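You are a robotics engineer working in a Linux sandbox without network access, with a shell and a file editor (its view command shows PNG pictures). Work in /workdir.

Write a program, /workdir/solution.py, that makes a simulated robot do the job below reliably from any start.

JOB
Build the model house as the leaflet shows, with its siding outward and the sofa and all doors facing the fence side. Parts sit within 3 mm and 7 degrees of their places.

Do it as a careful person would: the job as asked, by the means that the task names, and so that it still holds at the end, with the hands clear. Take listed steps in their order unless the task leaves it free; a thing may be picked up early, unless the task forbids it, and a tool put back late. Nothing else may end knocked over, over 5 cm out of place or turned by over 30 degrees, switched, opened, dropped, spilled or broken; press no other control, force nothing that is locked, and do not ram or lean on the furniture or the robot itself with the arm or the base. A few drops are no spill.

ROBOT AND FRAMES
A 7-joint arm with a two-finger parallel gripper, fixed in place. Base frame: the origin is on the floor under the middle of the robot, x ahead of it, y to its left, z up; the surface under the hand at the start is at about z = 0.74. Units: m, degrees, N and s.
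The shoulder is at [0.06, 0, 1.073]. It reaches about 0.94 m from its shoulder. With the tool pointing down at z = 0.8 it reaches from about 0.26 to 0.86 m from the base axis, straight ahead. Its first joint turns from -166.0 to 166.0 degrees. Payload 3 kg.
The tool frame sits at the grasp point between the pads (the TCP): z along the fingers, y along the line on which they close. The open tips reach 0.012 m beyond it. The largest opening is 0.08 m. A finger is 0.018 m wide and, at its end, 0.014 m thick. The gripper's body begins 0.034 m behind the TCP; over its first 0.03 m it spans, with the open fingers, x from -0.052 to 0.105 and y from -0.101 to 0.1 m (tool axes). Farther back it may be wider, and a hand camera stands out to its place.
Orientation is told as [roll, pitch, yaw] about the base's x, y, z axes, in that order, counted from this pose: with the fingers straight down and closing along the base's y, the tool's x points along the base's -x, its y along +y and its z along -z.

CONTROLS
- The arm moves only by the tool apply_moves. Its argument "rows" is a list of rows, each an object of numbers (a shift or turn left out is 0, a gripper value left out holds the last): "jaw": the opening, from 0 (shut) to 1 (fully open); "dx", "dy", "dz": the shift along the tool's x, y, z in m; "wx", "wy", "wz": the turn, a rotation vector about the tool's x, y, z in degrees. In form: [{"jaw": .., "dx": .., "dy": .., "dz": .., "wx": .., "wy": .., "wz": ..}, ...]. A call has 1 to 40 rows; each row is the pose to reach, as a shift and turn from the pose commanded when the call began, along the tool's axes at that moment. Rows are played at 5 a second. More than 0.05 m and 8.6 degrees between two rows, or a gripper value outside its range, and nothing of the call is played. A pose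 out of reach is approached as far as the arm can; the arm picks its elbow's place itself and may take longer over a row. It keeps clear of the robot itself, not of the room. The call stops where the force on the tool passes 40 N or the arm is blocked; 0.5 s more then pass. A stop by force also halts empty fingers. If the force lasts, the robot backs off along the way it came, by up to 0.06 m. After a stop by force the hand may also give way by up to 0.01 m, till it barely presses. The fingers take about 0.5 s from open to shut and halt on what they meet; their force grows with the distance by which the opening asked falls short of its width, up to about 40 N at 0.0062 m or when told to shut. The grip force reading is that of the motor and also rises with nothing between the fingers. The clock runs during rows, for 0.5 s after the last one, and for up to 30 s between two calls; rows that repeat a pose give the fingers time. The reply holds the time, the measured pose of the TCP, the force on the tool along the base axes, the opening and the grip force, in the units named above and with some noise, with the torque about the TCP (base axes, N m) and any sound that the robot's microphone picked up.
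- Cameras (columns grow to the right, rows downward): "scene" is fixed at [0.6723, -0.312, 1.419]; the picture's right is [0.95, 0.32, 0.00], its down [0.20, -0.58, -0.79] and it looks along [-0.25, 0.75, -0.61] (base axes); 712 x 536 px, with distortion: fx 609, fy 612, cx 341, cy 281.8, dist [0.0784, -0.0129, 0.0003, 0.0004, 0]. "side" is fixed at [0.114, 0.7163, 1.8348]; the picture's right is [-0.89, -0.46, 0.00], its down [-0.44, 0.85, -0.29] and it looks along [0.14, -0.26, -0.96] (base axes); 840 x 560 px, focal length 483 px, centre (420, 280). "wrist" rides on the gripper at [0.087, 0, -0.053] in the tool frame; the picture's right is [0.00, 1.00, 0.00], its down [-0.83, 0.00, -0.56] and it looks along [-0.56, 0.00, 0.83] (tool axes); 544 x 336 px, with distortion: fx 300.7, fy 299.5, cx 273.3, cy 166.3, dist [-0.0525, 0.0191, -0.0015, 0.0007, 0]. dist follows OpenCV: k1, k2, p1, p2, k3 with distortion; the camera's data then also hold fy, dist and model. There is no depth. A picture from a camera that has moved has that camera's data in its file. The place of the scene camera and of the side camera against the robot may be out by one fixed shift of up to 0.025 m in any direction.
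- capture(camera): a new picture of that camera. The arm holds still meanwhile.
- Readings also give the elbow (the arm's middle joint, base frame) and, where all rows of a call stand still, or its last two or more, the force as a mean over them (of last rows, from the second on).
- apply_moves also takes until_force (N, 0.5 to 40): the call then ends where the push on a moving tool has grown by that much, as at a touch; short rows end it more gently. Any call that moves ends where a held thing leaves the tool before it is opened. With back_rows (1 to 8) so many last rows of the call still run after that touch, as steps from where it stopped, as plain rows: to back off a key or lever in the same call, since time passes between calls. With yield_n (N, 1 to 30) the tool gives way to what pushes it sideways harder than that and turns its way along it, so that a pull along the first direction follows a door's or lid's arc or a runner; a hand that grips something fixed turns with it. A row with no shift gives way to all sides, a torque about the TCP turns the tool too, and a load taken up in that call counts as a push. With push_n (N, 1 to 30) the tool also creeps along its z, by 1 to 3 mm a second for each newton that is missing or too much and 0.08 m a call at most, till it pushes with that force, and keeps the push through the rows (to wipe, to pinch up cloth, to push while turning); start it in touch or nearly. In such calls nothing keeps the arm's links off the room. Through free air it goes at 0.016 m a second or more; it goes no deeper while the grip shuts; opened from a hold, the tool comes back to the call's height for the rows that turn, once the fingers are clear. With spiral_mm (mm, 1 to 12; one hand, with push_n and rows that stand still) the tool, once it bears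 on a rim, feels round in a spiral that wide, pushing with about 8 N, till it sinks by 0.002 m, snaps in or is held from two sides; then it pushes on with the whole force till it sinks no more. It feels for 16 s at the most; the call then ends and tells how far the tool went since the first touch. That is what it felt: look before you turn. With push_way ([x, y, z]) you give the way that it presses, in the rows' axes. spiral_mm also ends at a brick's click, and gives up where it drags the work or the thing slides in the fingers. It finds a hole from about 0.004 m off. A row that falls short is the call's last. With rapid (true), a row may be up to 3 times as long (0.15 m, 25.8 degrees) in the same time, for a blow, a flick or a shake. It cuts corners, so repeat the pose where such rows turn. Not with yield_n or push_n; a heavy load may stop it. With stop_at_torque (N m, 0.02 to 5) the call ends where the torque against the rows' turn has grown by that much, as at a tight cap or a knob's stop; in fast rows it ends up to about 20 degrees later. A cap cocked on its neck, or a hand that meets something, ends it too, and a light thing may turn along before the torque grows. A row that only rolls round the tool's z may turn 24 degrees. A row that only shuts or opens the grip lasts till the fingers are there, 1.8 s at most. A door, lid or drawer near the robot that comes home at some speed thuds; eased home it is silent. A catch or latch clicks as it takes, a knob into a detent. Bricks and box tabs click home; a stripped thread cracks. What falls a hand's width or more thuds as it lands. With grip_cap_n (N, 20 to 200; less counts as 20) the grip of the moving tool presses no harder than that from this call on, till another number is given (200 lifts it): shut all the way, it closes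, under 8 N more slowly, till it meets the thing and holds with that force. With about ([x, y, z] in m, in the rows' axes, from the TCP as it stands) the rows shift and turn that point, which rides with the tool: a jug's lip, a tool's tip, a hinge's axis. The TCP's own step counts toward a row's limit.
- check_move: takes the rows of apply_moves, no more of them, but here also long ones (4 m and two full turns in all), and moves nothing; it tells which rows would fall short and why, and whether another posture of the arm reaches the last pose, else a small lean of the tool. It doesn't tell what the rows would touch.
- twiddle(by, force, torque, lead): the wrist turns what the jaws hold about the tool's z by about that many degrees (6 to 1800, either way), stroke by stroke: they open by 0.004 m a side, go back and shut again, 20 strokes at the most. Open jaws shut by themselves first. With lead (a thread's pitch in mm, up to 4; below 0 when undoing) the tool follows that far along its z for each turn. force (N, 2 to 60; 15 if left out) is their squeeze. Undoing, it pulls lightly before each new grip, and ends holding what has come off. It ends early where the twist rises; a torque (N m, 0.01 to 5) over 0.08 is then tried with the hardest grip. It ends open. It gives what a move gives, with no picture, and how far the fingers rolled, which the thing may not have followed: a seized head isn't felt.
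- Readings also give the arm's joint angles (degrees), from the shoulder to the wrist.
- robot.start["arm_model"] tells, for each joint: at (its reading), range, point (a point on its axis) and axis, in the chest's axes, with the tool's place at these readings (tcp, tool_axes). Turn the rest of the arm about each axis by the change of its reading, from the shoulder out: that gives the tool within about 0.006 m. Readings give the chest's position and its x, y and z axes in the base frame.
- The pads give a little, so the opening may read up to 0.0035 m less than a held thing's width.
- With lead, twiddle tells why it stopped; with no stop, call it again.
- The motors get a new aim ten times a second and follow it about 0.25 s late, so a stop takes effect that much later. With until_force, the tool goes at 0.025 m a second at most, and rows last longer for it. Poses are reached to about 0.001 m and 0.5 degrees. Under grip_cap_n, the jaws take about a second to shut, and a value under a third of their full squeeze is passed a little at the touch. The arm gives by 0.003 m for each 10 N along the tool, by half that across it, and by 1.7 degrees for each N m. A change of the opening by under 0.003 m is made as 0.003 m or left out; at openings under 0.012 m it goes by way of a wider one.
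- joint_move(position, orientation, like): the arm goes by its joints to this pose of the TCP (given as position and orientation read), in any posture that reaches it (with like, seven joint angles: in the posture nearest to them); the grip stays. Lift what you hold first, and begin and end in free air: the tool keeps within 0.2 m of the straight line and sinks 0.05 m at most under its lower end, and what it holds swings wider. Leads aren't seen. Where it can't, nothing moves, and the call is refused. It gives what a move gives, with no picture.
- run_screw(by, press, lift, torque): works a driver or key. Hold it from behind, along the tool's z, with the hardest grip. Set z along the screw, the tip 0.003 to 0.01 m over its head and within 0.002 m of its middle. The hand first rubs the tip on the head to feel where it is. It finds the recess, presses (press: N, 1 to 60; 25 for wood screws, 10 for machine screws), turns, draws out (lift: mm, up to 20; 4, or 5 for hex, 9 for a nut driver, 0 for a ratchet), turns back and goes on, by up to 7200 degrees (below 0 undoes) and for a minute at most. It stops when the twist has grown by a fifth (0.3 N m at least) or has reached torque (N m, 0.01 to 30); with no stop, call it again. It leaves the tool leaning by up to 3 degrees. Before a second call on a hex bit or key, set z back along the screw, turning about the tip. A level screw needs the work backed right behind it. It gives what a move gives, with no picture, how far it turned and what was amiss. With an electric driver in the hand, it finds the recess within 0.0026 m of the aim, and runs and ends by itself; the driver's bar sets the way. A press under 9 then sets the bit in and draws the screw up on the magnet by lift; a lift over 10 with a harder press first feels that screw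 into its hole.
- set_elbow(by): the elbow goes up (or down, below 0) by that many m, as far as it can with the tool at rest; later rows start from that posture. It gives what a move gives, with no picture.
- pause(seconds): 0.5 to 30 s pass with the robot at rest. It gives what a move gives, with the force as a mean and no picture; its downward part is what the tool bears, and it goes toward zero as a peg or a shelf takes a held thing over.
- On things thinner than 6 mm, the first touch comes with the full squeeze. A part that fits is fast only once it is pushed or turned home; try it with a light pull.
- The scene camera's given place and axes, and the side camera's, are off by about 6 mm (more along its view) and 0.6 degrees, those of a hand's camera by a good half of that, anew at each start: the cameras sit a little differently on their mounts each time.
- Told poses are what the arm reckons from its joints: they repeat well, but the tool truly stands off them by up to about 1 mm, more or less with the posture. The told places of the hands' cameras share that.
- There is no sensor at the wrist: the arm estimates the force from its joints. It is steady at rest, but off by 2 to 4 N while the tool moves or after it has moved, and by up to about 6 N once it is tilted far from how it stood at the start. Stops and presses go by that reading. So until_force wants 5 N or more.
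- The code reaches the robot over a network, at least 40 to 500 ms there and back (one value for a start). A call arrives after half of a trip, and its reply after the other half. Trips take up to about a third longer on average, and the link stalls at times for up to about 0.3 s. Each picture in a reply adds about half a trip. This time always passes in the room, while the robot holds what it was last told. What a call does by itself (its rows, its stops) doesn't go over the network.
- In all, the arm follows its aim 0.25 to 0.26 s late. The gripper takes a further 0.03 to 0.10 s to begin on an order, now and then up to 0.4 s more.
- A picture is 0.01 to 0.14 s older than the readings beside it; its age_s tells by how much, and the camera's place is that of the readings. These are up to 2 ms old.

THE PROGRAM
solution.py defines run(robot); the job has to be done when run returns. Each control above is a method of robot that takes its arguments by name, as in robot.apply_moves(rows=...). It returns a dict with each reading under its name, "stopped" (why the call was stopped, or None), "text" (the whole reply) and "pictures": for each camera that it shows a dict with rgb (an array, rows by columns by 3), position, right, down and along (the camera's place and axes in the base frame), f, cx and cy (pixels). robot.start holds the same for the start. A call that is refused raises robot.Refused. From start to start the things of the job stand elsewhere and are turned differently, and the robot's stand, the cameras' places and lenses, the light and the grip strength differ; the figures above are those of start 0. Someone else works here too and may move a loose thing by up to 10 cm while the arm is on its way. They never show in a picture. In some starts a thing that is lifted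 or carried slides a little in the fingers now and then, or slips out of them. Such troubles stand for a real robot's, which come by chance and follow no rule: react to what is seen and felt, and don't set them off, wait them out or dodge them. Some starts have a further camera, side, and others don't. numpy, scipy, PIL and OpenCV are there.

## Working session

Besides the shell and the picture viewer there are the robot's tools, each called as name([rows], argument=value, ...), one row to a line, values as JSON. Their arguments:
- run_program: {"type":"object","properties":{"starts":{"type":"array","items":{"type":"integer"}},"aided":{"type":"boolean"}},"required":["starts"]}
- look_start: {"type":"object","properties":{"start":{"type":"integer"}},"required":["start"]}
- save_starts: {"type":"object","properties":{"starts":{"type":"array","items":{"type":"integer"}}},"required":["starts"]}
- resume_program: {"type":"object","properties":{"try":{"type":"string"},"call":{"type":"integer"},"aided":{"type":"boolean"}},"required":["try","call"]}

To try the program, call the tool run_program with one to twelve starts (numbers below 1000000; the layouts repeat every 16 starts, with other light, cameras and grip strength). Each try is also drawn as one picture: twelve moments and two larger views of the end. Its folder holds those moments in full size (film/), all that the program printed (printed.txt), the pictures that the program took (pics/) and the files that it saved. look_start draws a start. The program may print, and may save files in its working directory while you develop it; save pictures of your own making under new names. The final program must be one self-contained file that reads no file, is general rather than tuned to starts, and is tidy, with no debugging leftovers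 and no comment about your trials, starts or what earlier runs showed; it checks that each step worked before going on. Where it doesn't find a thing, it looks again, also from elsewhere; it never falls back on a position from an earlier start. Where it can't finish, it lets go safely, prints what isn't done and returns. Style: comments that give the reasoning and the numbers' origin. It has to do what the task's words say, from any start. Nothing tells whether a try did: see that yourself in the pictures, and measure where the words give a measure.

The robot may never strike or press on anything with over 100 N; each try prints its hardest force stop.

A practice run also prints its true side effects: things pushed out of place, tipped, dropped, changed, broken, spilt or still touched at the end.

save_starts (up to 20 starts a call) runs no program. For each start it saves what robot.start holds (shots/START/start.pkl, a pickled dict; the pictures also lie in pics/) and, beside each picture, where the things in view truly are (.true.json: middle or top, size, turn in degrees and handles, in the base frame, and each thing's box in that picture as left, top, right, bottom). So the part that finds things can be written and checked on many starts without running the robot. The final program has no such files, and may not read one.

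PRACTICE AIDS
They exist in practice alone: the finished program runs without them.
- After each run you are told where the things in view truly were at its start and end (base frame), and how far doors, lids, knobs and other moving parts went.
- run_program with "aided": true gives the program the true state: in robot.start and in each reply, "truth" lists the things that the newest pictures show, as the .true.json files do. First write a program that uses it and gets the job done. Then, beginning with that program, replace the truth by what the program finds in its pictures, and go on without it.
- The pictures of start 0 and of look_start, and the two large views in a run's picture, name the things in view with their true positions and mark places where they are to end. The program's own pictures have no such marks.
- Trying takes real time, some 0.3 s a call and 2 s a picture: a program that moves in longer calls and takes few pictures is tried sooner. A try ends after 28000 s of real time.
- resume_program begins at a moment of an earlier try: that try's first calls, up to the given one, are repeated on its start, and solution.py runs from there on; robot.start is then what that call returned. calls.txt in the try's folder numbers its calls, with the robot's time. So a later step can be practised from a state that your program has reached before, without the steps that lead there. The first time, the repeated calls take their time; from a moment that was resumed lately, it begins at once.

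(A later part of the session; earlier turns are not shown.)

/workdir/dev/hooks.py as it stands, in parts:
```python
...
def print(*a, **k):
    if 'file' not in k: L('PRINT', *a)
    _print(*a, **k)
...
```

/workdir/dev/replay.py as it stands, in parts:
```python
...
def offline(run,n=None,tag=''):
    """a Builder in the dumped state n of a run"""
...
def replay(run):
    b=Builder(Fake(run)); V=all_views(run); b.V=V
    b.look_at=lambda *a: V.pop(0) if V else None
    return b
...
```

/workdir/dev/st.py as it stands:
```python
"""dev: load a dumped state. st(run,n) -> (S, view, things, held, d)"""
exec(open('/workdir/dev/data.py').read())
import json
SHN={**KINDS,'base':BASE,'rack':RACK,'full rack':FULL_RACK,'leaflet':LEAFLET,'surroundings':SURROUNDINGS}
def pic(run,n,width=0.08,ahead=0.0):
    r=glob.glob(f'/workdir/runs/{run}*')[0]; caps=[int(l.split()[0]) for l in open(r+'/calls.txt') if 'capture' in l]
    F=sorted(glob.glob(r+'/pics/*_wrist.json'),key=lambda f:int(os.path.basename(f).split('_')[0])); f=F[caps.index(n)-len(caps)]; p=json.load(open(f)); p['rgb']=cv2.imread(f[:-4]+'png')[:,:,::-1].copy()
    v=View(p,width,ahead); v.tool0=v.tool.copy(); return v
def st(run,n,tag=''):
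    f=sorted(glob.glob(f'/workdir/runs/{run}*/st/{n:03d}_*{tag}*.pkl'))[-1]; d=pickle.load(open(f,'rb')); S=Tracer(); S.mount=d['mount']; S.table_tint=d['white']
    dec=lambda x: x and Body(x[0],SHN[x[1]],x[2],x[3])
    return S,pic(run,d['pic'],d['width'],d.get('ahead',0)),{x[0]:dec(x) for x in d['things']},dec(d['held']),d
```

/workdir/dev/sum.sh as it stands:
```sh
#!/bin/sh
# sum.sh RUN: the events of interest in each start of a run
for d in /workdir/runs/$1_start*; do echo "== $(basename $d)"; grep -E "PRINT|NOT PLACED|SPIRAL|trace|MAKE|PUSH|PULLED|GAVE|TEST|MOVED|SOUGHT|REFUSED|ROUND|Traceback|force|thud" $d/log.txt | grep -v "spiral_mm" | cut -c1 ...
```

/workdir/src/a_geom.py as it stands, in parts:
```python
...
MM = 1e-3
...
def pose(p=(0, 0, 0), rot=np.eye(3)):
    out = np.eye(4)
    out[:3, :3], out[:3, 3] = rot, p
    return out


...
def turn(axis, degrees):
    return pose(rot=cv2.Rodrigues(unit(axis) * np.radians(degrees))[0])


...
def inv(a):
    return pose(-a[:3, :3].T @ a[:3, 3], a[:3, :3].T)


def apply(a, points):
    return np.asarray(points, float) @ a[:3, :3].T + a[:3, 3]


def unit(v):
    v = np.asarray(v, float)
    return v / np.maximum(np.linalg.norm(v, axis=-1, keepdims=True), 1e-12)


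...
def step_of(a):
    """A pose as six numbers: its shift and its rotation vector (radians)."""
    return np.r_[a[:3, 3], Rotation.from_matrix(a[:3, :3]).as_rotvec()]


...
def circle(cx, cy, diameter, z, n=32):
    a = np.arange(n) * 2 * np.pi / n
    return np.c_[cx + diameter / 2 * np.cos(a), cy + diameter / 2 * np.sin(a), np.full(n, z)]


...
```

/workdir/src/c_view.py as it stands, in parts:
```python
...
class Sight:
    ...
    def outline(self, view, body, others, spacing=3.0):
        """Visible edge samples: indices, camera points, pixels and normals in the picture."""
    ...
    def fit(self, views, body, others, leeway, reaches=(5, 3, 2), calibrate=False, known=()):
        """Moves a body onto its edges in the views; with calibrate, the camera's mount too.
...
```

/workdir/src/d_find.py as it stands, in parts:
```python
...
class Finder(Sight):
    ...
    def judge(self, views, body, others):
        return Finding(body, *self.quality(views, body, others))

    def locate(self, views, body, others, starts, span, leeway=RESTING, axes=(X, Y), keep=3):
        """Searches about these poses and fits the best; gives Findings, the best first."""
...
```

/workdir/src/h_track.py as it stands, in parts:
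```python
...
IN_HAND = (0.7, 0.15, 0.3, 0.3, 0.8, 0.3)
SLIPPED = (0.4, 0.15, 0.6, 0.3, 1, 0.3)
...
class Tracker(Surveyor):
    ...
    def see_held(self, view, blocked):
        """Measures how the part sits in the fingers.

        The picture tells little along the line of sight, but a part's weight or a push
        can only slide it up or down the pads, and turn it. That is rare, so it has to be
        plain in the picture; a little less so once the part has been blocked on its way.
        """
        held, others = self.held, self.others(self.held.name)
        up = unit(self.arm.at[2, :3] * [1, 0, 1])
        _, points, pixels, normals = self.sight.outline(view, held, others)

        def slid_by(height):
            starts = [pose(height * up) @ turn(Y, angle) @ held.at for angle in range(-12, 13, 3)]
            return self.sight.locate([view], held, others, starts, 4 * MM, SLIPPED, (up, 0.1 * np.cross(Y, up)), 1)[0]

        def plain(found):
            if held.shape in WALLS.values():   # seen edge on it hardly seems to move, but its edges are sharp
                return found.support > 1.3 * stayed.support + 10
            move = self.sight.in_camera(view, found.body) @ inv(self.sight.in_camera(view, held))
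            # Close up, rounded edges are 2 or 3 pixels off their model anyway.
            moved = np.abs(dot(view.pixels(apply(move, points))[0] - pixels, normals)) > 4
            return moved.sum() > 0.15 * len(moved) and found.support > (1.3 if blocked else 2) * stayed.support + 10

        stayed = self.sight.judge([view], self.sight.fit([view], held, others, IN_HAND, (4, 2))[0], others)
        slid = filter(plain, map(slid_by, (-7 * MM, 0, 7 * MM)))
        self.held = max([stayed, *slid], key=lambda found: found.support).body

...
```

run_program(starts=[273,274,275,276,277,278], aided=true)

```text
start 273: the program ran to its end; ended at 1110 s after 397 calls; force stops 0; side effects: none; picture: runs/042_start273/film.png
truly, at the start (base frame, m): garden base middle [0.348, 0.436, 0.75], turned -47.0 degrees; end wall middle [0.064, 0.606, 0.789], turned -29.0 degrees; end wall middle [0.086, 0.646, 0.789], turned -29.0 degrees; window wall middle [0.108, 0.685, 0.785], turned -29.0 degrees; door wall middle [0.042, 0.567, 0.785], turned -29.0 degrees; fence panel middle [0.101, 0.766, 0.768], turned -29.0 degrees; fence panel middle [0.18, 0.723, 0.768], turned -29.0 degrees; model sofa middle [0.354, 0.107, 0.753], turned 75.0 degrees; model water heater middle [0.245, 0.318, 0.763], turned 59.0 degrees; attic floor middle [0.794, 0.217, 0.753], turned 44.0 degrees; house roof middle [0.449, 0.157, 0.768], turned -41.0 degrees; chimney middle [0.286, 0.256, 0.761], turned 37.0 degrees; model garage middle [0.437, 0.014, 0.762], turned -149.0 degrees; garage roof middle [0.581, 0.025, 0.748], turned 154.0 degrees; model pool middle [0.194, 0.25, 0.75], turned -113.0 degrees; model doghouse middle [0.652, 0.277, 0.755], turned 163.0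 degrees
truly, at the end (base frame, m): garden base middle [0.348, 0.436, 0.75], turned -47.0 degrees; end wall middle [0.279, 0.561, 0.791], turned -137.0 degrees; end wall middle [0.365, 0.469, 0.791], turned 43.0 degrees; window wall middle [0.354, 0.545, 0.787], turned 133.0 degrees; door wall middle [0.289, 0.484, 0.787], turned -47.0 degrees; fence panel middle [0.265, 0.396, 0.77], turned -47.0 degrees; fence panel middle [0.2, 0.465, 0.77], turned -47.0 degrees; model sofa middle [0.315, 0.533, 0.768], turned -47.0 degrees; model water heater middle [0.355, 0.499, 0.776], turned 74.0 degrees; attic floor middle [0.321, 0.515, 0.835], turned 133.0 degrees; house roof middle [0.321, 0.515, 0.858], turned -47.0 degrees; chimney middle [0.357, 0.477, 0.877], turned 43.0 degrees; model garage middle [0.408, 0.439, 0.777], turned -47.0 degrees; garage roof middle [0.408, 0.439, 0.8], turned -47.0 degrees; model pool middle [0.471, 0.382, 0.765], turned -177.0 degrees; model doghouse middle [0.401, 0.315, 0.77], turned -47.0 degrees
sofa: the jaws didn't close on it
The house is built.

start 274: the program ran to its end; ended at 1291 s after 501 calls; force stops 0; side effects: none; picture: runs/042_start274/film.png
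truly, at the start (base frame, m): garden base middle [0.275, 0.456, 0.75], turned -55.0 degrees; end wall middle [-0.009, 0.635, 0.789], turned -39.0 degrees; end wall middle [0.019, 0.67, 0.789], turned -39.0 degrees; window wall middle [0.047, 0.705, 0.785], turned -39.0 degrees; door wall middle [-0.037, 0.599, 0.785], turned -39.0 degrees; fence panel middle [0.054, 0.786, 0.768], turned -39.0 degrees; fence panel middle [0.124, 0.73, 0.768], turned -39.0 degrees; model sofa middle [0.009, 0.468, 0.753], turned 41.0 degrees; model water heater middle [0.62, 0.226, 0.763], turned -45.0 degrees; attic floor middle [0.515, 0.281, 0.753], turned -51.0 degrees; house roof middle [0.381, 0.149, 0.768], turned 133.0 degrees; chimney middle [0.532, 0.403, 0.761], turned 4.0 degrees; model garage middle [0.648, 0.152, 0.762], turned 141.0 degrees; garage roof middle [0.775, 0.294, 0.748], turned 20.0 degrees; model pool middle [0.158, 0.315, 0.75], turned 21.0 degrees; model doghouse middle [0.537, 0.112, 0.755], turned -139.0 degrees
truly, at the end (base frame, m): garden base middle [0.275, 0.456, 0.75], turned -55.0 degrees; end wall middle [0.224, 0.589, 0.791], turned -145.0 degrees; end wall middle [0.297, 0.486, 0.791], turned 35.0 degrees; window wall middle [0.297, 0.564, 0.787], turned 125.0 degrees; door wall middle [0.223, 0.511, 0.787], turned -55.0 degrees; fence panel middle [0.133, 0.504, 0.77], turned -55.0 degrees; fence panel middle [0.188, 0.428, 0.77], turned -54.0 degrees; model sofa middle [0.256, 0.557, 0.768], turned -54.0 degrees; model water heater middle [0.291, 0.518, 0.776], turned 2.0 degrees; attic floor middle [0.26, 0.538, 0.835], turned -55.0 degrees; house roof middle [0.259, 0.538, 0.858], turned -55.0 degrees; chimney middle [0.289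, 0.496, 0.877], turned 36.0 degrees; model garage middle [0.335, 0.45, 0.777], turned -54.0 degrees; garage roof middle [0.334, 0.45, 0.8], turned 126.0 degrees; model pool middle [0.39, 0.386, 0.765], turned 59.0 degrees; model doghouse middle [0.31, 0.329, 0.77], turned -55.0 degrees
garage: it slipped out of the fingers
house roof: it slipped out of the fingers
doghouse: it slipped out of the fingers
The house is built.

start 275: the program ran to its end; ended at 1070 s after 502 calls; force stops 0; side effects: none; picture: runs/042_start275/film.png
truly, at the start (base frame, m): garden base middle [0.333, 0.487, 0.75], turned -46.0 degrees; end wall middle [0.084, 0.72, 0.789], turned -54.0 degrees; end wall middle [0.12, 0.747, 0.789], turned -54.0 degrees; window wall middle [0.157, 0.773, 0.785], turned -54.0 degrees; door wall middle [0.048, 0.693, 0.785], turned -54.0 degrees; fence panel middle [0.185, 0.85, 0.768], turned -54.0 degrees; fence panel middle [0.238, 0.777, 0.768], turned -54.0 degrees; model sofa middle [0.134, 0.42, 0.753], turned -65.0 degrees; model water heater middle [0.046, 0.474, 0.763], turned -138.0 degrees; attic floor middle [0.783, 0.393, 0.753], turned 134.0 degrees; house roof middle [0.534, 0.311, 0.768], turned -119.0 degrees; chimney middle [0.426, 0.096, 0.761], turned 148.0 degrees; model garage middle [0.692, 0.155, 0.762], turned 58.0 degrees; garage roof middle [0.41, 0.167, 0.748], turned -46.0 degrees; model pool middle [0.221, 0.336, 0.75], turned -104.0 degrees; model doghouse middle [0.65, 0.266, 0.755], turned 94.0 degrees
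truly, at the end (base frame, m): garden base middle [0.333, 0.487, 0.75], turned -46.0 degrees; end wall middle [0.262, 0.61, 0.791], turned -136.0 degrees; end wall middle [0.35, 0.519, 0.791], turned 44.0 degrees; window wall middle [0.338, 0.596, 0.787], turned 134.0 degrees; door wall middle [0.274, 0.533, 0.787], turned -46.0 degrees; fence panel middle [0.185, 0.85, 0.768], turned -54.0 degrees; fence panel middle [0.238, 0.777, 0.768], turned -54.0 degrees; model sofa middle [0.299, 0.584, 0.768], turned -46.0 degrees; model water heater middle [0.34, 0.55, 0.776], turned -156.0 degrees; attic floor middle [0.306, 0.565, 0.835], turned 134.0 degrees; house roof middle [0.306, 0.565, 0.858], turned -46.0 degrees; chimney middle [0.426, 0.096, 0.761], turned 148.0 degrees; model garage middle [0.393, 0.489, 0.777], turned -46.0 degrees; garage roof middle [0.393, 0.489, 0.8], turned 134.0 degrees; model pool middle [0.457, 0.433, 0.765], turned -46.0 degrees; model doghouse middle [0.589, 0.099, 0.755], turned 0.0 degrees
right wall: it slipped out of the fingers
doghouse: it doesn't go in
doghouse: it doesn't go in
doghouse: it doesn't go in
doghouse: it doesn't go in
doghouse: it doesn't go in
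doghouse: it doesn't go in
doghouse: it doesn't go in
doghouse: it doesn't go in
Stopped: the doghouse couldn't be built in.
Not done: doghouse, chimney, right fence, left fence

start 276: the program ran to its end; ended at 1091 s after 434 calls; force stops 0; side effects: none; picture: runs/042_start276/film.png
truly, at the start (base frame, m): garden base middle [0.369, 0.486, 0.75], turned -44.0 degrees; end wall middle [0.055, 0.634, 0.789], turned -27.0 degrees; end wall middle [0.075, 0.674, 0.789], turned -27.0 degrees; window wall middle [0.096, 0.714, 0.785], turned -27.0 degrees; door wall middle [0.034, 0.594, 0.785], turned -27.0 degrees; fence panel middle [0.087, 0.795, 0.768], turned -27.0 degrees; fence panel middle [0.167, 0.754, 0.768], turned -27.0 degrees; model sofa middle [0.112, 0.46, 0.753], turned -50.0 degrees; model water heater middle [0.422, 0.088, 0.763], turned -48.0 degrees; attic floor middle [0.608, 0.306, 0.753], turned -34.0 degrees; house roof middle [0.496, 0.221, 0.768], turned -46.0 degrees; chimney middle [0.384, 0.273, 0.761], turned 85.0 degrees; model garage middle [0.612, 0.035, 0.762], turned -11.0 degrees; garage roof middle [0.386, 0.188, 0.748], turned 47.0 degrees; model pool middle [0.276, 0.328, 0.75], turned -35.0 degrees; model doghouse middle [0.591, 0.14, 0.755], turned -119.0 degrees
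truly, at the end (base frame, m): garden base middle [0.366, 0.484, 0.75], turned -45.0 degrees; end wall middle [0.293, 0.606, 0.791], turned -135.0 degrees; end wall middle [0.382, 0.517, 0.791], turned 45.0 degrees; window wall middle [0.37, 0.594, 0.787], turned 135.0 degrees; door wall middle [0.306, 0.53, 0.787], turned -45.0 degrees; fence panel middle [0.218, 0.508, 0.77], turned -45.0 degrees; fence panel middle [0.284, 0.442, 0.77], turned -45.0 degrees; model sofa middle [0.331, 0.581, 0.768], turned -45.0 degrees; model water heater middle [0.372, 0.547, 0.776], turned -18.0 degrees; attic floor middle [0.337, 0.562, 0.835], turned 135.0 degrees; house roof middle [0.338, 0.562, 0.858], turned -45.0 degrees; chimney middle [0.375, 0.525, 0.877], turned 134.0 degrees; model garage middle [0.427, 0.487, 0.777], turned -45.0 degrees; garage roof middle [0.427, 0.488, 0.8], turned 135.0 degrees; model pool middle [0.49, 0.432, 0.765], turned 37.0 degrees; model doghouse middle [0.421, 0.364, 0.77], turned -45.0 degrees
attic floor: it isn't where it was
house roof: the base wasn't found
The house is built.

start 277: the program ran to its end; ended at 888 s after 366 calls; force stops 0; side effects: none; picture: runs/042_start277/film.png
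truly, at the start (base frame, m): garden base middle [0.557, -0.172, 0.75], turned -136.0 degrees; end wall middle [0.687, 0.163, 0.789], turned -114.0 degrees; end wall middle [0.728, 0.144, 0.789], turned -114.0 degrees; window wall middle [0.769, 0.125, 0.785], turned -114.0 degrees; door wall middle [0.646, 0.181, 0.785], turned -114.0 degrees; fence panel middle [0.849, 0.138, 0.768], turned -114.0 degrees; fence panel middle [0.812, 0.056, 0.768], turned -114.0 degrees; model sofa middle [0.483, -0.006, 0.753], turned 113.0 degrees; model water heater middle [0.268, -0.157, 0.763], turned -69.0 degrees; attic floor middle [0.362, -0.528, 0.753], turned -95.0 degrees; house roof middle [0.268, -0.332, 0.768], turned -128.0 degrees; chimney middle [0.212, -0.169, 0.761], turned 28.0 degrees; model garage middle [0.153, -0.277, 0.762], turned 146.0 degrees; garage roof middle [0.054, -0.38, 0.748], turned -89.0 degrees; model pool middle [0.514, 0.079, 0.75], turned 105.0 degrees; model doghouse middle [0.131, -0.473, 0.755], turned 68.0 degrees
truly, at the end (base frame, m): garden base middle [0.557, -0.172, 0.75], turned -136.0 degrees; end wall middle [0.681, -0.101, 0.791], turned 134.0 degrees; end wall middle [0.59, -0.189, 0.791], turned -46.0 degrees; window wall middle [0.667, -0.178, 0.787], turned 44.0 degrees; door wall middle [0.604, -0.113, 0.787], turned -136.0 degrees; fence panel middle [0.584, -0.024, 0.77], turned -136.0 degrees; fence panel middle [0.516, -0.09, 0.77], turned -136.0 degrees; model sofa middle [0.654, -0.138, 0.768], turned -136.0 degrees; model water heater middle [0.621, -0.179, 0.776], turned -36.0 degrees; attic floor middle [0.636, -0.145, 0.835], turned 44.0 degrees; house roof middle [0.636, -0.145, 0.858], turned -136.0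 degrees; chimney middle [0.598, -0.181, 0.877], turned 134.0 degrees; model garage middle [0.56, -0.233, 0.777], turned -136.0 degrees; garage roof middle [0.559, -0.233, 0.8], turned 45.0 degrees; model pool middle [0.504, -0.296, 0.765], turned 128.0 degrees; model doghouse middle [0.437, -0.226, 0.77], turned -136.0 degrees
The house is built.

start 278: the program ran to its end; ended at 1211 s after 405 calls; force stops 0; side effects: none; picture: runs/042_start278/film.png
truly, at the start (base frame, m): garden base middle [0.56, 0.282, 0.75], turned 89.0 degrees; end wall middle [0.43, 0.623, 0.789], turned -90.0 degrees; end wall middle [0.475, 0.623, 0.789], turned -90.0 degrees; window wall middle [0.52, 0.623, 0.785], turned -90.0 degrees; door wall middle [0.385, 0.623, 0.785], turned -90.0 degrees; fence panel middle [0.588, 0.669, 0.768], turned -90.0 degrees; fence panel middle [0.588, 0.579, 0.768], turned -90.0 degrees; model sofa middle [0.33, 0.476, 0.753], turned -145.0 degrees; model water heater middle [0.377, 0.317, 0.763], turned 32.0 degrees; attic floor middle [0.612, 0.014, 0.753], turned -79.0 degrees; house roof middle [0.453, 0.022, 0.768], turned -3.0 degrees; chimney middle [0.341, 0.124, 0.761], turned -30.0 degrees; model garage middle [0.575, -0.203, 0.762], turned -51.0 degrees; garage roof middle [0.398, -0.199, 0.748], turned -172.0 degrees; model pool middle [0.351, 0.236, 0.75], turned 12.0 degrees; model doghouse middle [0.735, -0.177, 0.755], turned 125.0 degrees
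truly, at the end (base frame, m): garden base middle [0.557, 0.278, 0.75], turned 88.0 degrees; end wall middle [0.517, 0.142, 0.791], turned -2.0 degrees; end wall middle [0.522, 0.268, 0.791], turned 177.0 degrees; window wall middle [0.474, 0.207, 0.787], turned -92.0 degrees; door wall middle [0.564, 0.203, 0.787], turned 88.0 degrees; fence panel middle [0.64, 0.153, 0.77], turned -92.0 degrees; fence panel middle [0.644, 0.247, 0.77], turned 88.0 degrees; model sofa middle [0.511, 0.187, 0.768], turned 88.0 degrees; model water heater middle [0.507, 0.24, 0.776], turned 13.0 degrees; attic floor middle [0.519, 0.204, 0.835], turned -92.0 degrees; house roof middle [0.519, 0.204, 0.858], turned 89.0 degrees; chimney middle [0.521, 0.256, 0.877], turned -91.0 degrees; model garage middle [0.514, 0.32, 0.777], turned 88.0 degrees; garage roof middle [0.514, 0.321, 0.8], turned -92.0 degrees; model pool middle [0.51, 0.405, 0.765], turned -92.0 degrees; model doghouse middle [0.607, 0.401, 0.77], turned 88.0 degrees
sofa: it isn't where it was
The house is built.
```

```bash
cd /workdir; awk '/TAKE doghouse/{c++} c==1' runs/042_start275/log.txt | cut -c1-140 | head -60; cat > dev/rng.sh <<'EOF'
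#!/bin/sh
# rng.sh RUN_startS a b: log lines of calls a..b
awk -v a=$2 -v b=$3 '{n=substr($1,2)+0} n>=a && n<=b' /workdir/runs/$1/log.txt | cut -c1-${4:-140}
EOF
```

```text
[336 837s cpu240] TAKE doghouse c1.0 w28 a256 at [ 0.  0. 19.] lean -0 j7 -69 up [0. 0. 1.]
[340 846s cpu240]   see_part e0.75 p0.84 -0.3 0.1 -0.2 0.0 -0.0 1.2 vs truth [ 0.2  0.1 -0.5] yaw 0.5 tilt 0
[342 851s cpu240]   push10 ok at-end [-0.2  0.3  0.5] F [ 0.3 -1.6  1.4]
[345 855s cpu240]   taken w 27.9 off 0.3 0.0 0.5 0.0 -0.0 0.0
[347 860s cpu241]   see_held e0.58 p0.48 -0.4 -0.1 -0.1 0.0 -0.1 -0.0  vs truth [ 0.3  0.2 -0.9] yaw -0.4 tilt 0
[347 860s cpu241]   see_stand base e0.84 p0.82 -0.0 -0.1 -0.3 0.2 -0.1 0.1
[349 864s cpu241]   push5 STOP at-end [0.  0.5 7.3] F [0.6 0.8 2.2]
[350 864s cpu242]   see_held e0.63 p0.42 -0.3 0.0 -3.5 -0.0 -3.2 0.0 MOVED vs truth [ 0.4 -0.4 18.2] yaw 0.1 tilt 0
[350 864s cpu242]   see_stand base e0.88 p0.64 -0.0 0.3 0.1 -0.1 -0.0 -0.1
[352 867s cpu242]   push5 STOP at-end [ 1.1 -0.5 11.2] F [-1.  -2.8  8.6]
[353 867s cpu242]   see_held e0.63 p0.52 -0.4 0.0 0.0 0.0 5.7 0.0  vs truth [ 1.4 -1.1 18.6] yaw 0.0 tilt 2
[353 867s cpu242]   see_stand base e0.84 p0.63 -0.0 0.2 -0.0 0.0 0.0 -0.0
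[355 870s cpu242]   push5 STOP at-end [-0.5  0.8 11.5] F [ 0.3 -2.8  1.8]
[356 870s cpu243]   see_held e0.36 p0.55 -0.2 0.0 -0.0 0.0 -0.0 0.0  vs truth [-0.2  0.5 18. ] yaw 0.1 tilt 4
[356 870s cpu243]   see_stand base e0.88 p0.64 0.2 -0.3 -0.0 0.1 -0.0 0.1
[358 873s cpu243]   push5 STOP at-end [-0.3  0.7 11.5] F [ 0.1 -3.1  1.3]
[359 873s cpu243]   see_held e0.36 p0.53 -0.1 0.0 0.0 0.0 0.0 0.0  vs truth [-0.2  0.3 18. ] yaw 0.1 tilt 4
[359 873s cpu243]   see_stand base e0.87 p0.63 -0.1 -0.0 0.1 0.0 0.0 0.0
[361 875s cpu244]   push5 STOP at-end [-0.6 -0.3 11.4] F [-0.2 -2.2  2.6]
[362 875s cpu244]   see_held e0.35 p0.56 -0.0 0.0 0.0 0.0 -0.0 0.0  vs truth [-0.5  0.4 17.9] yaw 0.1 tilt 4
[362 875s cpu244]   see_stand base e0.85 p0.64 -0.0 -0.1 0.0 0.0 -0.0 0.0
[362 875s cpu244] PRINT doghouse: it doesn't go in
[362 875s cpu250]   TO None [ 450. -195.] up [0. 0. 1.] lean -0
[364 885s cpu250]   see_held e0.38 p0.40 0.4 -0.0 3.9 0.0 5.7 -0.0 MOVED vs truth [ 0.2 -0.  14.1] yaw -0.1 tilt 2
[366 888s cpu250]   push5 STOP at-end [ 0.8 -0.3 12.7] F [0.9 0.  3.8]
[367 888s cpu251]   see_held e0.40 p0.40 -0.3 0.0 0.0 -0.0 -0.1 0.0  vs truth [-0.2  0.4 14. ] yaw 0.0 tilt 5
[369 891s cpu251]   push5 STOP at-end [ 0.4 -0.  12.7] F [ 1.1 -0.5  3.1]
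[370 891s cpu251]   see_held e0.40 p0.39 -0.1 -0.0 0.0 0.0 -0.1 -0.0  vs truth [-0.7 -0.4 14. ] yaw 0.0 tilt 5
[372 894s cpu251]   push5 STOP at-end [ 0.6 -0.  12.5] F [ 1.8 -1.3  3.1]
[373 894s cpu252]   see_held e0.39 p0.39 -0.1 -0.0 0.0 0.0 -0.1 -0.0  vs truth [ 0.6 -0.4 14. ] yaw 0.0 tilt 4
[375 897s cpu252]   push5 STOP at-end [ 0.2  0.1 12.1] F [ 1.6 -0.4  1.5]
[376 897s cpu252]   see_held e0.38 p0.44 -0.0 -0.0 0.0 0.0 -0.0 -0.0  vs truth [ 0.2 -0.2 13.5] yaw -0.1 tilt 3
[378 900s cpu252]   push5 STOP at-end [-0.5 -0.2 11.8] F [1.7 0.4 1.8]
[379 900s cpu253]   see_held e0.38 p0.46 -0.0 0.0 -0.0 -0.0 0.0 0.0  vs truth [ 0.3  0.5 14.4] yaw -0.1 tilt 2
[379 900s cpu253] PRINT doghouse: it doesn't go in
[379 900s cpu258]   TO None [ 450. -195.] up [0. 0. 1.] lean -0
[381 908s cpu258]   see_held e0.38 p0.45 -0.0 -0.0 0.0 0.0 -0.0 -0.0  vs truth [ 0.5  0.4 13.9] yaw -0.5 tilt 2
[383 911s cpu258]   push5 STOP at-end [ 0.2 -0.2 11.3] F [ 0.5 -1.   2.3]
[384 911s cpu259]   see_held e0.37 p0.47 -0.1 0.0 -0.1 -0.0 0.2 0.0  vs truth [ 1.2  0.6 14. ] yaw -0.0 tilt 0
[386 914s cpu259]   push5 STOP at-end [-0.3  0.1 11.6] F [ 0.9 -1.2  2.7]
[387 914s cpu260]   see_held e0.37 p0.47 0.0 0.0 -0.0 -0.0 0.1 0.0  vs truth [ 1.5 -0.1 14.2] yaw -0.1 tilt 0
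[389 917s cpu260]   push5 STOP at-end [-0.1  0.3 11.4] F [ 0.9 -0.3  0.5]
[390 917s cpu261]   see_held e0.39 p0.48 0.0 -0.0 -0.0 0.0 0.1 -0.0  vs truth [ 0.7 -0.  14.1] yaw -0.1 tilt 0
[392 920s cpu261]   push5 STOP at-end [-0.3  0.5 11.5] F [ 0.6 -0.6  1.3]
[393 920s cpu261]   see_held e0.39 p0.47 0.0 -0.0 -0.0 0.0 0.1 -0.0  vs truth [ 0.5  0.1 14.1] yaw -0.1 tilt 0
[395 923s cpu261]   push5 STOP at-end [ 0.1  0.1 11.7] F [ 2.  -0.7  0.2]
[396 923s cpu262]   see_held e0.39 p0.47 0.1 0.0 -0.0 0.0 0.1 -0.0  vs truth [ 0.7 -0.3 14.2] yaw -0.1 tilt 0
[396 923s cpu262] PRINT doghouse: it doesn't go in
[396 923s cpu267]   TO None [ 450. -195.] up [0. 0. 1.] lean -0
[398 931s cpu267]   see_held e0.40 p0.48 0.0 -0.0 -0.0 0.0 0.0 -0.0  vs truth [ 1.2 -0.3 14.4] yaw -0.4 tilt 0
[400 934s cpu267]   push5 STOP at-end [ 0.4 -0.2 11.3] F [2.  1.1 2.9]
[401 934s cpu268]   see_held e0.41 p0.48 0.0 0.0 -0.0 -0.0 0.0 0.0  vs truth [ 1.2 -0.6 14. ] yaw -0.5 tilt 0
[403 937s cpu268]   push5 STOP at-end [-0.3  0.3 11.2] F [0.6 0.1 3.4]
[404 937s cpu269]   see_held e0.41 p0.47 0.0 -0.0 -0.0 0.0 0.0 -0.0  vs truth [ 0.5 -0.2 13.9] yaw 0.0 tilt 0
[406 940s cpu269]   push5 STOP at-end [ 0.1  0.2 11.4] F [2.3 0.9 2.1]
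[407 940s cpu269]   see_held e0.41 p0.48 -0.0 0.0 -0.0 -0.0 0.0 0.0  vs truth [ 1.  -0.3 13.9] yaw -0.4 tilt 0
[409 943s cpu269]   push5 STOP at-end [ 0.2 -0.6 11.5] F [1.  0.6 2.6]
[410 943s cpu270]   see_held e0.41 p0.48 0.0 -0.0 -0.0 0.0 0.0 -0.0  vs truth [ 1.   0.1 14. ] yaw -0.1 tilt 0
[412 946s cpu270]   push5 STOP at-end [ 0.2 -0.6 11.5] F [1.2 0.4 3.3]
[413 946s cpu270]   see_held e0.40 p0.48 -0.0 -0.0 -0.0 -0.0 0.0 -0.0  vs truth [ 1.1  0.  14. ] yaw -0.2 tilt 0
```

```bash
cd /workdir; cat > /tmp/t4.py <<'EOF'
exec(open('/workdir/dev/replay.py').read())
run='042_start275'
b0=offline(run,347,'held'); b=offline(run,350,'held')
b.held=b0.held
v=pic(run,350,b.d['width'],b.d['ahead'])
held,others=b.held,b.others(b.held.name)
up=unit(b.arm.at[2,:3]*[1,0,1])
def slid_by(h):
    starts=[pose(h*up)@turn(Y,a)@held.at for a in range(-12,13,3)]
    return b.sight.locate([v],held,others,starts,4*MM,SLIPPED,(up,0.1*np.cross(Y,up)),1)[0]
st=b.sight.judge([v],b.sight.fit([v],held,others,IN_HAND,(4,2))[0],others)
pr=lambda t,f: print(t,'e%.2f p%.2f s%.0f'%(f.edges,f.paint,f.support),np.round(step_of(f.body.at@inv(held.at))*[1000,1000,1000,57.3,57.3,57.3],1))
pr('stay',st)
R={}
for h in (-21,-14,-7,0,7):
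    R[h]=slid_by(h*MM); pr(h,R[h])
ims=[]
for f in (st,R[-14]):
    im=np.ascontiguousarray(v.rgb[:,:,::-1].astype(np.uint8)); im=cv2.resize(im,None,fx=2,fy=2)
    _,pts,px,n=b.sight.outline(v,f.body,others)
    for p in px: cv2.circle(im,tuple(np.round(p*2+0.5).astype(int)),1,(0,255,0),-1)
    ims.append(im[200:,250:850])
cv2.imwrite('/tmp/a.png',np.hstack(ims))
EOF
python /tmp/t4.py
```

```text
stay e0.15 p0.43 s-9 [-1.1 -0.  -0.4  0.   0.8 -0. ]
-21 e0.47 p0.44 s16 [-0.2  0.  17.8 -0.  11.6 -0. ]
-14 e0.77 p0.48 s43 [ 0.3 -0.  15.6 -0.   2.9 -0. ]
-7 e0.43 p0.43 s17 [-0.5 -0.  10.2  0.  12.1 -0. ]
0 e0.62 p0.42 s27 [-0.4  0.  -3.4  0.  -3.2  0. ]
7 e0.63 p0.42 s27 [-0.3  0.  -3.5 -0.  -3.2  0. ]
```

```bash
cd /workdir; PYTHONPATH=. python - <<'EOF'
from dev.ed import *
sub('src/h_track.py','slid = filter(plain, map(slid_by, (-7 * MM, 0, 7 * MM)))','slid = filter(plain, map(slid_by, np.array([-14, -7, 0, 7]) * MM))')
EOF
cat > /tmp/t5.py <<'EOF'
exec(open('/workdir/dev/replay.py').read())
import sys,re
n=bad=0
for d in sorted(glob.glob('/workdir/runs/04[0-2]_*')+glob.glob('/workdir/runs/037_*'))[int(sys.argv[1])::2]:
    run=os.path.basename(d)
    for l in open(d+'/log.txt'):
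        m=re.match(r'\[(\d+) .*see_held.*vs truth \[(.*)\] yaw',l)
        if not m: continue
        k=int(m[1]); err=np.abs(np.array(m[2].split(),float)).max()
        b=offline(run,k,'held'); v=pic(run,b.d['pic'],b.d['width'],b.d['ahead']); h=b.held
        b.see_held(v,True); s=step_of(b.held.at@inv(h.at))*[1000,1000,1000,57.3,57.3,57.3]; n+=1
        mv=np.abs(apply(b.held.at,h.shape.hull)-apply(h.at,h.shape.hull)).max()
        if mv>0.003 or err>3: print(run,k,h.name,'err',m[2],'->',np.round(s,1),flush=True)
print(n)
EOF
(python /tmp/t5.py 0 > /tmp/o0 2>&1 &  python /tmp/t5.py 1 > /tmp/o1 2>&1; wait); cat /tmp/o0 /tmp/o1 | grep -v "042_start275 [34][0-9][0-9] dog" ; grep "042_start275" /tmp/o0 /tmp/o1 | head -8
```

```text
040_start265 111 wall 3 err 3.8 0.6 1.4 -> [-0.   0.2 -0.   0.3  0.  -0.1]
040_start265 115 wall 3 err 3.5 0.7 2.  -> [ 0.2 -0.  -0.  -0.   0.4  0. ]
040_start265 117 wall 3 err 3.5 0.4 2.3 -> [ 0.2 -0.  -0.  -0.   0.4  0. ]
040_start265 123 wall 3 err  3.2 -0.1  2.7 -> [ 0.2  0.  -0.   0.   0.4 -0. ]
040_start265 127 wall 3 err 3.2 0.3 2.4 -> [ 0.2 -0.  -0.  -0.   0.3  0. ]
040_start265 129 wall 3 err 3.2 0.7 3.  -> [ 0.1  0.  -0.   0.1  0.2 -0. ]
040_start265 133 wall 3 err 3.1 0.7 2.7 -> [ 0.1 -0.  -0.  -0.   0.3  0. ]
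040_start265 484 fence 2 err -1.9 -1.   3.6 -> [-0.  -0.1  0.   0.  -0.1  0.1]
041_start267 312 fence 2 err -0.3  1.  -0.2 -> [-0.3 -0.2 -5.  -0.   3.7 -0.2]
272
037_start243 382 fence 1 err  5.2 -7.9  0.2 -> [  2.1  -0.2  14.    0.1 -14.6  -0.3]
037_start245 109 wall 3 err  1.  -1.1  5.6 -> [ 0.   0.1  0.   0.1  0.  -0.1]
037_start245 112 wall 3 err  1.1 -1.2  4.7 -> [ 0.4  0.1  0.  -0.  -0.6 -0.2]
037_start245 115 wall 3 err  1.5 -1.2  5.2 -> [ 0.3  0.   0.  -0.  -0.4 -0.1]
037_start245 118 wall 3 err  1.8 -1.5  5.1 -> [ 0.1  0.  -0.  -0.  -0.6 -0.1]
037_start245 121 wall 3 err  0.8 -1.   5.4 -> [-0.  0.  0.  0. -0. -0.]
037_start245 124 wall 3 err  0.6 -0.8  4.8 -> [ 0.  0.  0. -0. -0. -0.]
037_start245 126 wall 3 err -3.  -2.   7.6 -> [ 0.4  0.1  0.   0.  -0.5 -0. ]
037_start245 129 wall 3 err -2.6 -2.1  6.8 -> [ 0.  0.  0.  0. -0. -0.]
037_start245 132 wall 3 err -2.6 -1.6  7.2 -> [-0.  0.  0.  0.  0. -0.]
037_start245 135 wall 3 err -2.1 -1.5  7.  -> [-0.  0.  0.  0. -0. -0.]
037_start245 138 wall 3 err -2.3 -1.5  6.8 -> [-0.  0.  0. -0.  0. -0.]
037_start245 141 wall 3 err -2.2 -1.9  6.7 -> [-0.  0.  0.  0.  0. -0.]
037_start245 143 wall 3 err -1.4  3.3  7.6 -> [-0.  -0.  -0.   0.  -0.   0.1]
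037_start245 335 pool err -1.9  0.1  1.6 -> [-0.9 -0.3  2.3 -0.1 -1.7 -0. ]
041_start272 48 sofa err 0.4 0.4 4.  -> [ 0.2 -0.   3.9  0.  -9.1 -0. ]
041_start272 249 house roof err -0.4  0.7  1.3 -> [ 1.2 -0.1 -1.1 -0.1  2.  -0.1]
042_start278 112 wall 2 err  0.4 -0.2  6.3 -> [-0.1 -0.   0.  -0.  -0.1  0.1]
042_start278 116 wall 2 err 1.  0.1 6.3 -> [ 0.6  0.1  5.8  0.1 -0.2 -0. ]
042_start278 118 wall 2 err  0.9 -0.3  5.8 -> [ 0.1  0.1  0.1  0.2 -0.3 -0. ]
042_start278 123 wall 2 err  1.3 -0.8  5.8 -> [-0.1  0.   0.1  0.  -0.1 -0. ]
042_start278 140 wall 3 err -0.8 -0.4  5.  -> [-1.6 -0.   6.4 -0.   1.2 -0. ]
245
/tmp/o0:042_start275 350 doghouse err  0.4 -0.4 18.2 -> [-0.   0.   0.  -0.  -0.1  0. ]
/tmp/o0:042_start275 353 doghouse err  1.4 -1.1 18.6 -> [-0.1  0.   0.   0.  -0.1  0. ]
/tmp/o0:042_start275 356 doghouse err -0.2  0.5 18.  -> [  0.9  -0.1  17.3  -0.  -11.3  -0. ]
/tmp/o0:042_start275 359 doghouse err -0.2  0.3 18.  -> [  0.9  -0.1  17.3   0.  -11.3  -0. ]
/tmp/o0:042_start275 362 doghouse err -0.5  0.4 17.9 -> [  1.   -0.1  17.2   0.  -11.8  -0. ]
/tmp/o0:042_start275 364 doghouse err  0.2 -0.  14.1 -> [ 0.4 -0.  15.5  0.  -8.6 -0. ]
/tmp/o0:042_start275 367 doghouse err -0.2  0.4 14.  -> [ 2.1 -0.  14.2 -0.  -8.1 -0. ]
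/tmp/o0:042_start275 370 doghouse err -0.7 -0.4 14.  -> [ 2.3 -0.  14.2  0.  -8.  -0. ]
```

```bash
cd /workdir; sh dev/rng.sh 042_start278 104 150 | grep -v see_stand; echo; sh dev/sum.sh 042 150 | grep -v "doghouse: it doesn't go in" | awk '/042_start275/{s=1} /042_start276/{s=0} !s'
```

```text
[105 356s cpu123]   see_part e0.89 p0.78 -2.1 -1.3 -0.7 0.2 0.0 0.2 vs truth [0.6 0.2 0.5] yaw 0.1 tilt 0
[107 362s cpu123]   push10 ok at-end [0.1 0.2 0.1] F [ 0.9 -0.5  2.6]
[110 367s cpu123]   taken w 5.3 off 0.2 0.0 0.1 0.0 0.1 0.0
[112 372s cpu124]   see_held e0.49 p0.60 0.3 -0.1 0.1 -0.2 -0.5 0.1  vs truth [ 0.4 -0.2  6.3] yaw -0.4 tilt 0
[114 378s cpu124]   push5 ok at-end [ 0.  -0.4  0. ] F [0.4 0.8 1.8]
[115 380s cpu124]   push5 STOP at-end [ 0.5 -0.1  9.2] F [ 0.3 -0.4  1.5]
[116 380s cpu125]   see_held e0.58 p0.54 0.0 -0.0 0.0 0.0 -0.4 0.0  vs truth [1.  0.1 6.3] yaw -0.4 tilt 0
[117 396s cpu125]   SPIRAL [-6.4 -3.2 -0.4] -6.3 3.3 0.4 -0.4 1.0 1.0
[118 396s cpu126]   see_held e0.57 p0.57 0.4 0.1 0.1 0.2 -1.2 -0.1  vs truth [ 0.9 -0.3  5.8] yaw -0.3 tilt 0
[119 400s cpu127]   push10 STOP at-end [0.3 0.5 8.3] F [ 1.3 -1.3  1.6]
[121 404s cpu127]   push5 ok at-end [0.2 0.5 1.1] F [-0.3 -0.2  4.1]
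[122 407s cpu127]   push5 STOP at-end [-0.   0.1  8.8] F [2.  0.3 2.7]
[123 407s cpu128]   see_held e0.58 p0.55 0.5 0.0 0.1 0.0 -1.1 0.0  vs truth [ 1.3 -0.8  5.8] yaw 0.1 tilt 1
[124 412s cpu128]   push10 STOP at-end [0.6 0.1 8.1] F [ 0.1 -0.7  1.2]
[129 420s cpu132]   PLACED wall 2 e0.87 p0.65 v2 back-0.43 0.3 0.2 0.5 0.1 -0.1 0.3 vs truth [ 0.6 -0.9  0. ] yaw 0.1 tilt 0
[129 420s cpu132] TAKE wall 3 c0.3 w6 a256 at [ 0.  0. 57.] lean -1 j7 -34 up [-0.01 -0.    1.  ]
[133 433s cpu133]   see_part e0.86 p0.84 -2.2 -1.0 -0.5 0.4 -0.4 0.1 vs truth [0.9 0.1 0.6] yaw 0.1 tilt 0
[135 439s cpu133]   push10 ok at-end [ 0.3 -0.1  0.2] F [ 1.1 -0.1  1.2]
[138 446s cpu133]   taken w 5.3 off -0.1 0.0 0.2 0.0 0.1 0.0
[140 450s cpu134]   see_held e0.61 p0.75 1.2 0.1 0.3 0.1 -0.5 0.1  vs truth [-0.8 -0.4  5. ] yaw 0.0 tilt 0
[142 456s cpu134]   push5 ok at-end [0.3 0.1 0. ] F [0.6 0.  1.9]
[143 459s cpu134]   push5 STOP at-end [ 0.1 -0.1  8.7] F [1.2 0.3 2. ]
[144 459s cpu135]   see_held e0.92 p0.77 -1.2 -0.0 5.4 -0.1 0.7 -0.0 MOVED vs truth [0.6 0.1 0.6] yaw 0.0 tilt 1
[149 469s cpu138]   PLACED wall 3 e0.89 p0.66 v2 back-0.43 -0.4 -0.2 -0.2 -0.0 -0.3 0.4 vs truth [ 0.1  0.3 -0.3] yaw 0.2 tilt 0
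[149 469s cpu139] TAKE wall 1 c1.1 w6 a256 at [ 0.  0. 53.] lean 10 j7 -24 up [-0.01 -0.    1.  ]

== 042_start273
[39 140s cpu73] PRINT sofa: the jaws didn't close on it
[47 156s cpu92]   trace sofa e0.86 p0.66 [0.303 0.165 0.753] up [-0.01 -0.02  1.  ] vs truth [ 0.2  0.3 -0.4] yaw -0.1 tilt 0
[57 197s cpu109]   trace sofa e0.82 p0.65 [0.304 0.165 0.753] up [ 0.   -0.03  1.  ] vs truth [ 0.3  0.5 -0.2] yaw 0.3 tilt 0
[264 738s cpu199]   see_held e0.67 p0.69 1.3 -0.1 -0.8 -0.4 0.7 -0.1 MOVED vs truth [ 0.2 -1.1  1.2] yaw -0.4 tilt 1
[397 1110s cpu322] PRINT The house is built.
== 042_start274
[161 370s cpu103] PRINT garage: it slipped out of the fingers
[170 383s cpu122]   trace garage e0.81 p0.79 [0.663 0.158 0.762] up [ 0. -0.  1.] vs truth [ 0.  -0.4  0.1] yaw 0.2 tilt 0
[179 418s cpu140]   trace garage e0.79 p0.79 [0.662 0.158 0.762] up [-0. -0.  1.] vs truth [-0.1 -0.2 -0.2] yaw 0.1 tilt 0
[259 626s cpu187] PRINT house roof: it slipped out of the fingers
[267 640s cpu208]   trace house roof e0.81 p0.59 [0.156 0.468 0.789] up [-0.   -0.01  1.  ] vs truth [0.6 0.3 0.9] yaw -0.5 tilt 0
[276 679s cpu227]   trace house roof e0.81 p0.66 [0.156 0.468 0.789] up [-0.    0.01  1.  ] vs truth [ 0.2 -0.2  0.9] yaw -0.2 tilt 0
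[288 718s cpu229]   see_held e0.61 p0.69 0.4 -0.1 -0.9 -0.3 0.6 -0.2 MOVED vs truth [ 0.1 -0.2  1.9] yaw 0.6 tilt 0
[333 817s cpu254]   call apply_moves {} stopped: stopped in row 11: the held thing left the tool; the commanded pose is now the measured one ['heard: 
[333 817s cpu254] PRINT doghouse: it slipped out of the fingers
[341 831s cpu274]   trace doghouse e0.79 p0.72 [0.323 0.215 0.75 ] up [-1.   -0.    0.02] vs truth [ 0.5  0.4 -0.4] yaw -2.7 tilt 90
[350 870s cpu293]   trace doghouse e0.77 p0.77 [0.323 0.215 0.75 ] up [-1.   -0.01  0.01] vs truth [ 0.3  0.5 -0.6] yaw -34.5 tilt 90
[377 942s cpu321]   trace doghouse e0.86 p0.63 [0.569 0.062 0.755] up [-0.   -0.01  1.  ] vs truth [ 0.6 -0.1 -0.3] yaw 0.3 tilt 0
[387 981s cpu341]   trace doghouse e0.85 p0.73 [0.569 0.062 0.755] up [-0.01 -0.01  1.  ] vs truth [ 0.5 -0.1 -0.3] yaw 0.3 tilt 0
[483 1229s cpu436]   see_held e0.79 p0.67 -0.5 -0.1 2.2 0.0 1.1 0.1 MOVED vs truth [ 0.5  0.4 -1.1] yaw 0.3 tilt 0
[501 1291s cpu468] PRINT The house is built.
== 042_start276
[168 420s cpu122]   SPIRAL [-2.2 -2.9 -5. ] -0.5 -3.6 5.0 -0.7 -0.3 0.6
[189 492s cpu156] PRINT attic floor: it isn't where it was
[197 505s cpu176]   trace attic floor e0.63 p0.87 [0.687 0.261 0.752] up [-0.01 -0.    1.  ] vs truth [ 0.  -0.5 -0.8] yaw -0.4 tilt 0
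[207 544s cpu194]   trace attic floor e0.65 p0.79 [0.687 0.261 0.753] up [0.   0.01 1.  ] vs truth [ 0.2 -0.4 -0.6] yaw -0.3 tilt 0
[265 688s cpu222]   see_held e0.75 p0.68 -0.2 0.2 0.4 0.7 -0.7 0.1 MOVED vs truth [ 0.5 -0.2  0.1] yaw 0.1 tilt 0
[273 705s cpu227] PRINT house roof: the base wasn't found
[434 1091s cpu383] PRINT The house is built.
== 042_start277
[366 888s cpu292] PRINT The house is built.
== 042_start278
[35 142s cpu72] PRINT sofa: it isn't where it was
[43 161s cpu92]   trace sofa e0.88 p0.72 [0.315 0.536 0.753] up [0.   0.02 1.  ] vs truth [ 0.7 -0.6  0.5] yaw 0.0 tilt 0
[52 203s cpu110]   trace sofa e0.82 p0.65 [0.315 0.537 0.753] up [0.01 0.02 1.  ] vs truth [ 0.8 -0.4  0.3] yaw 0.5 tilt 0
[117 396s cpu125]   SPIRAL [-6.4 -3.2 -0.4] -6.3 3.3 0.4 -0.4 1.0 1.0
[144 459s cpu135]   see_held e0.92 p0.77 -1.2 -0.0 5.4 -0.1 0.7 -0.0 MOVED vs truth [0.6 0.1 0.6] yaw 0.0 tilt 1
[405 1211s cpu295] PRINT The house is built.
```

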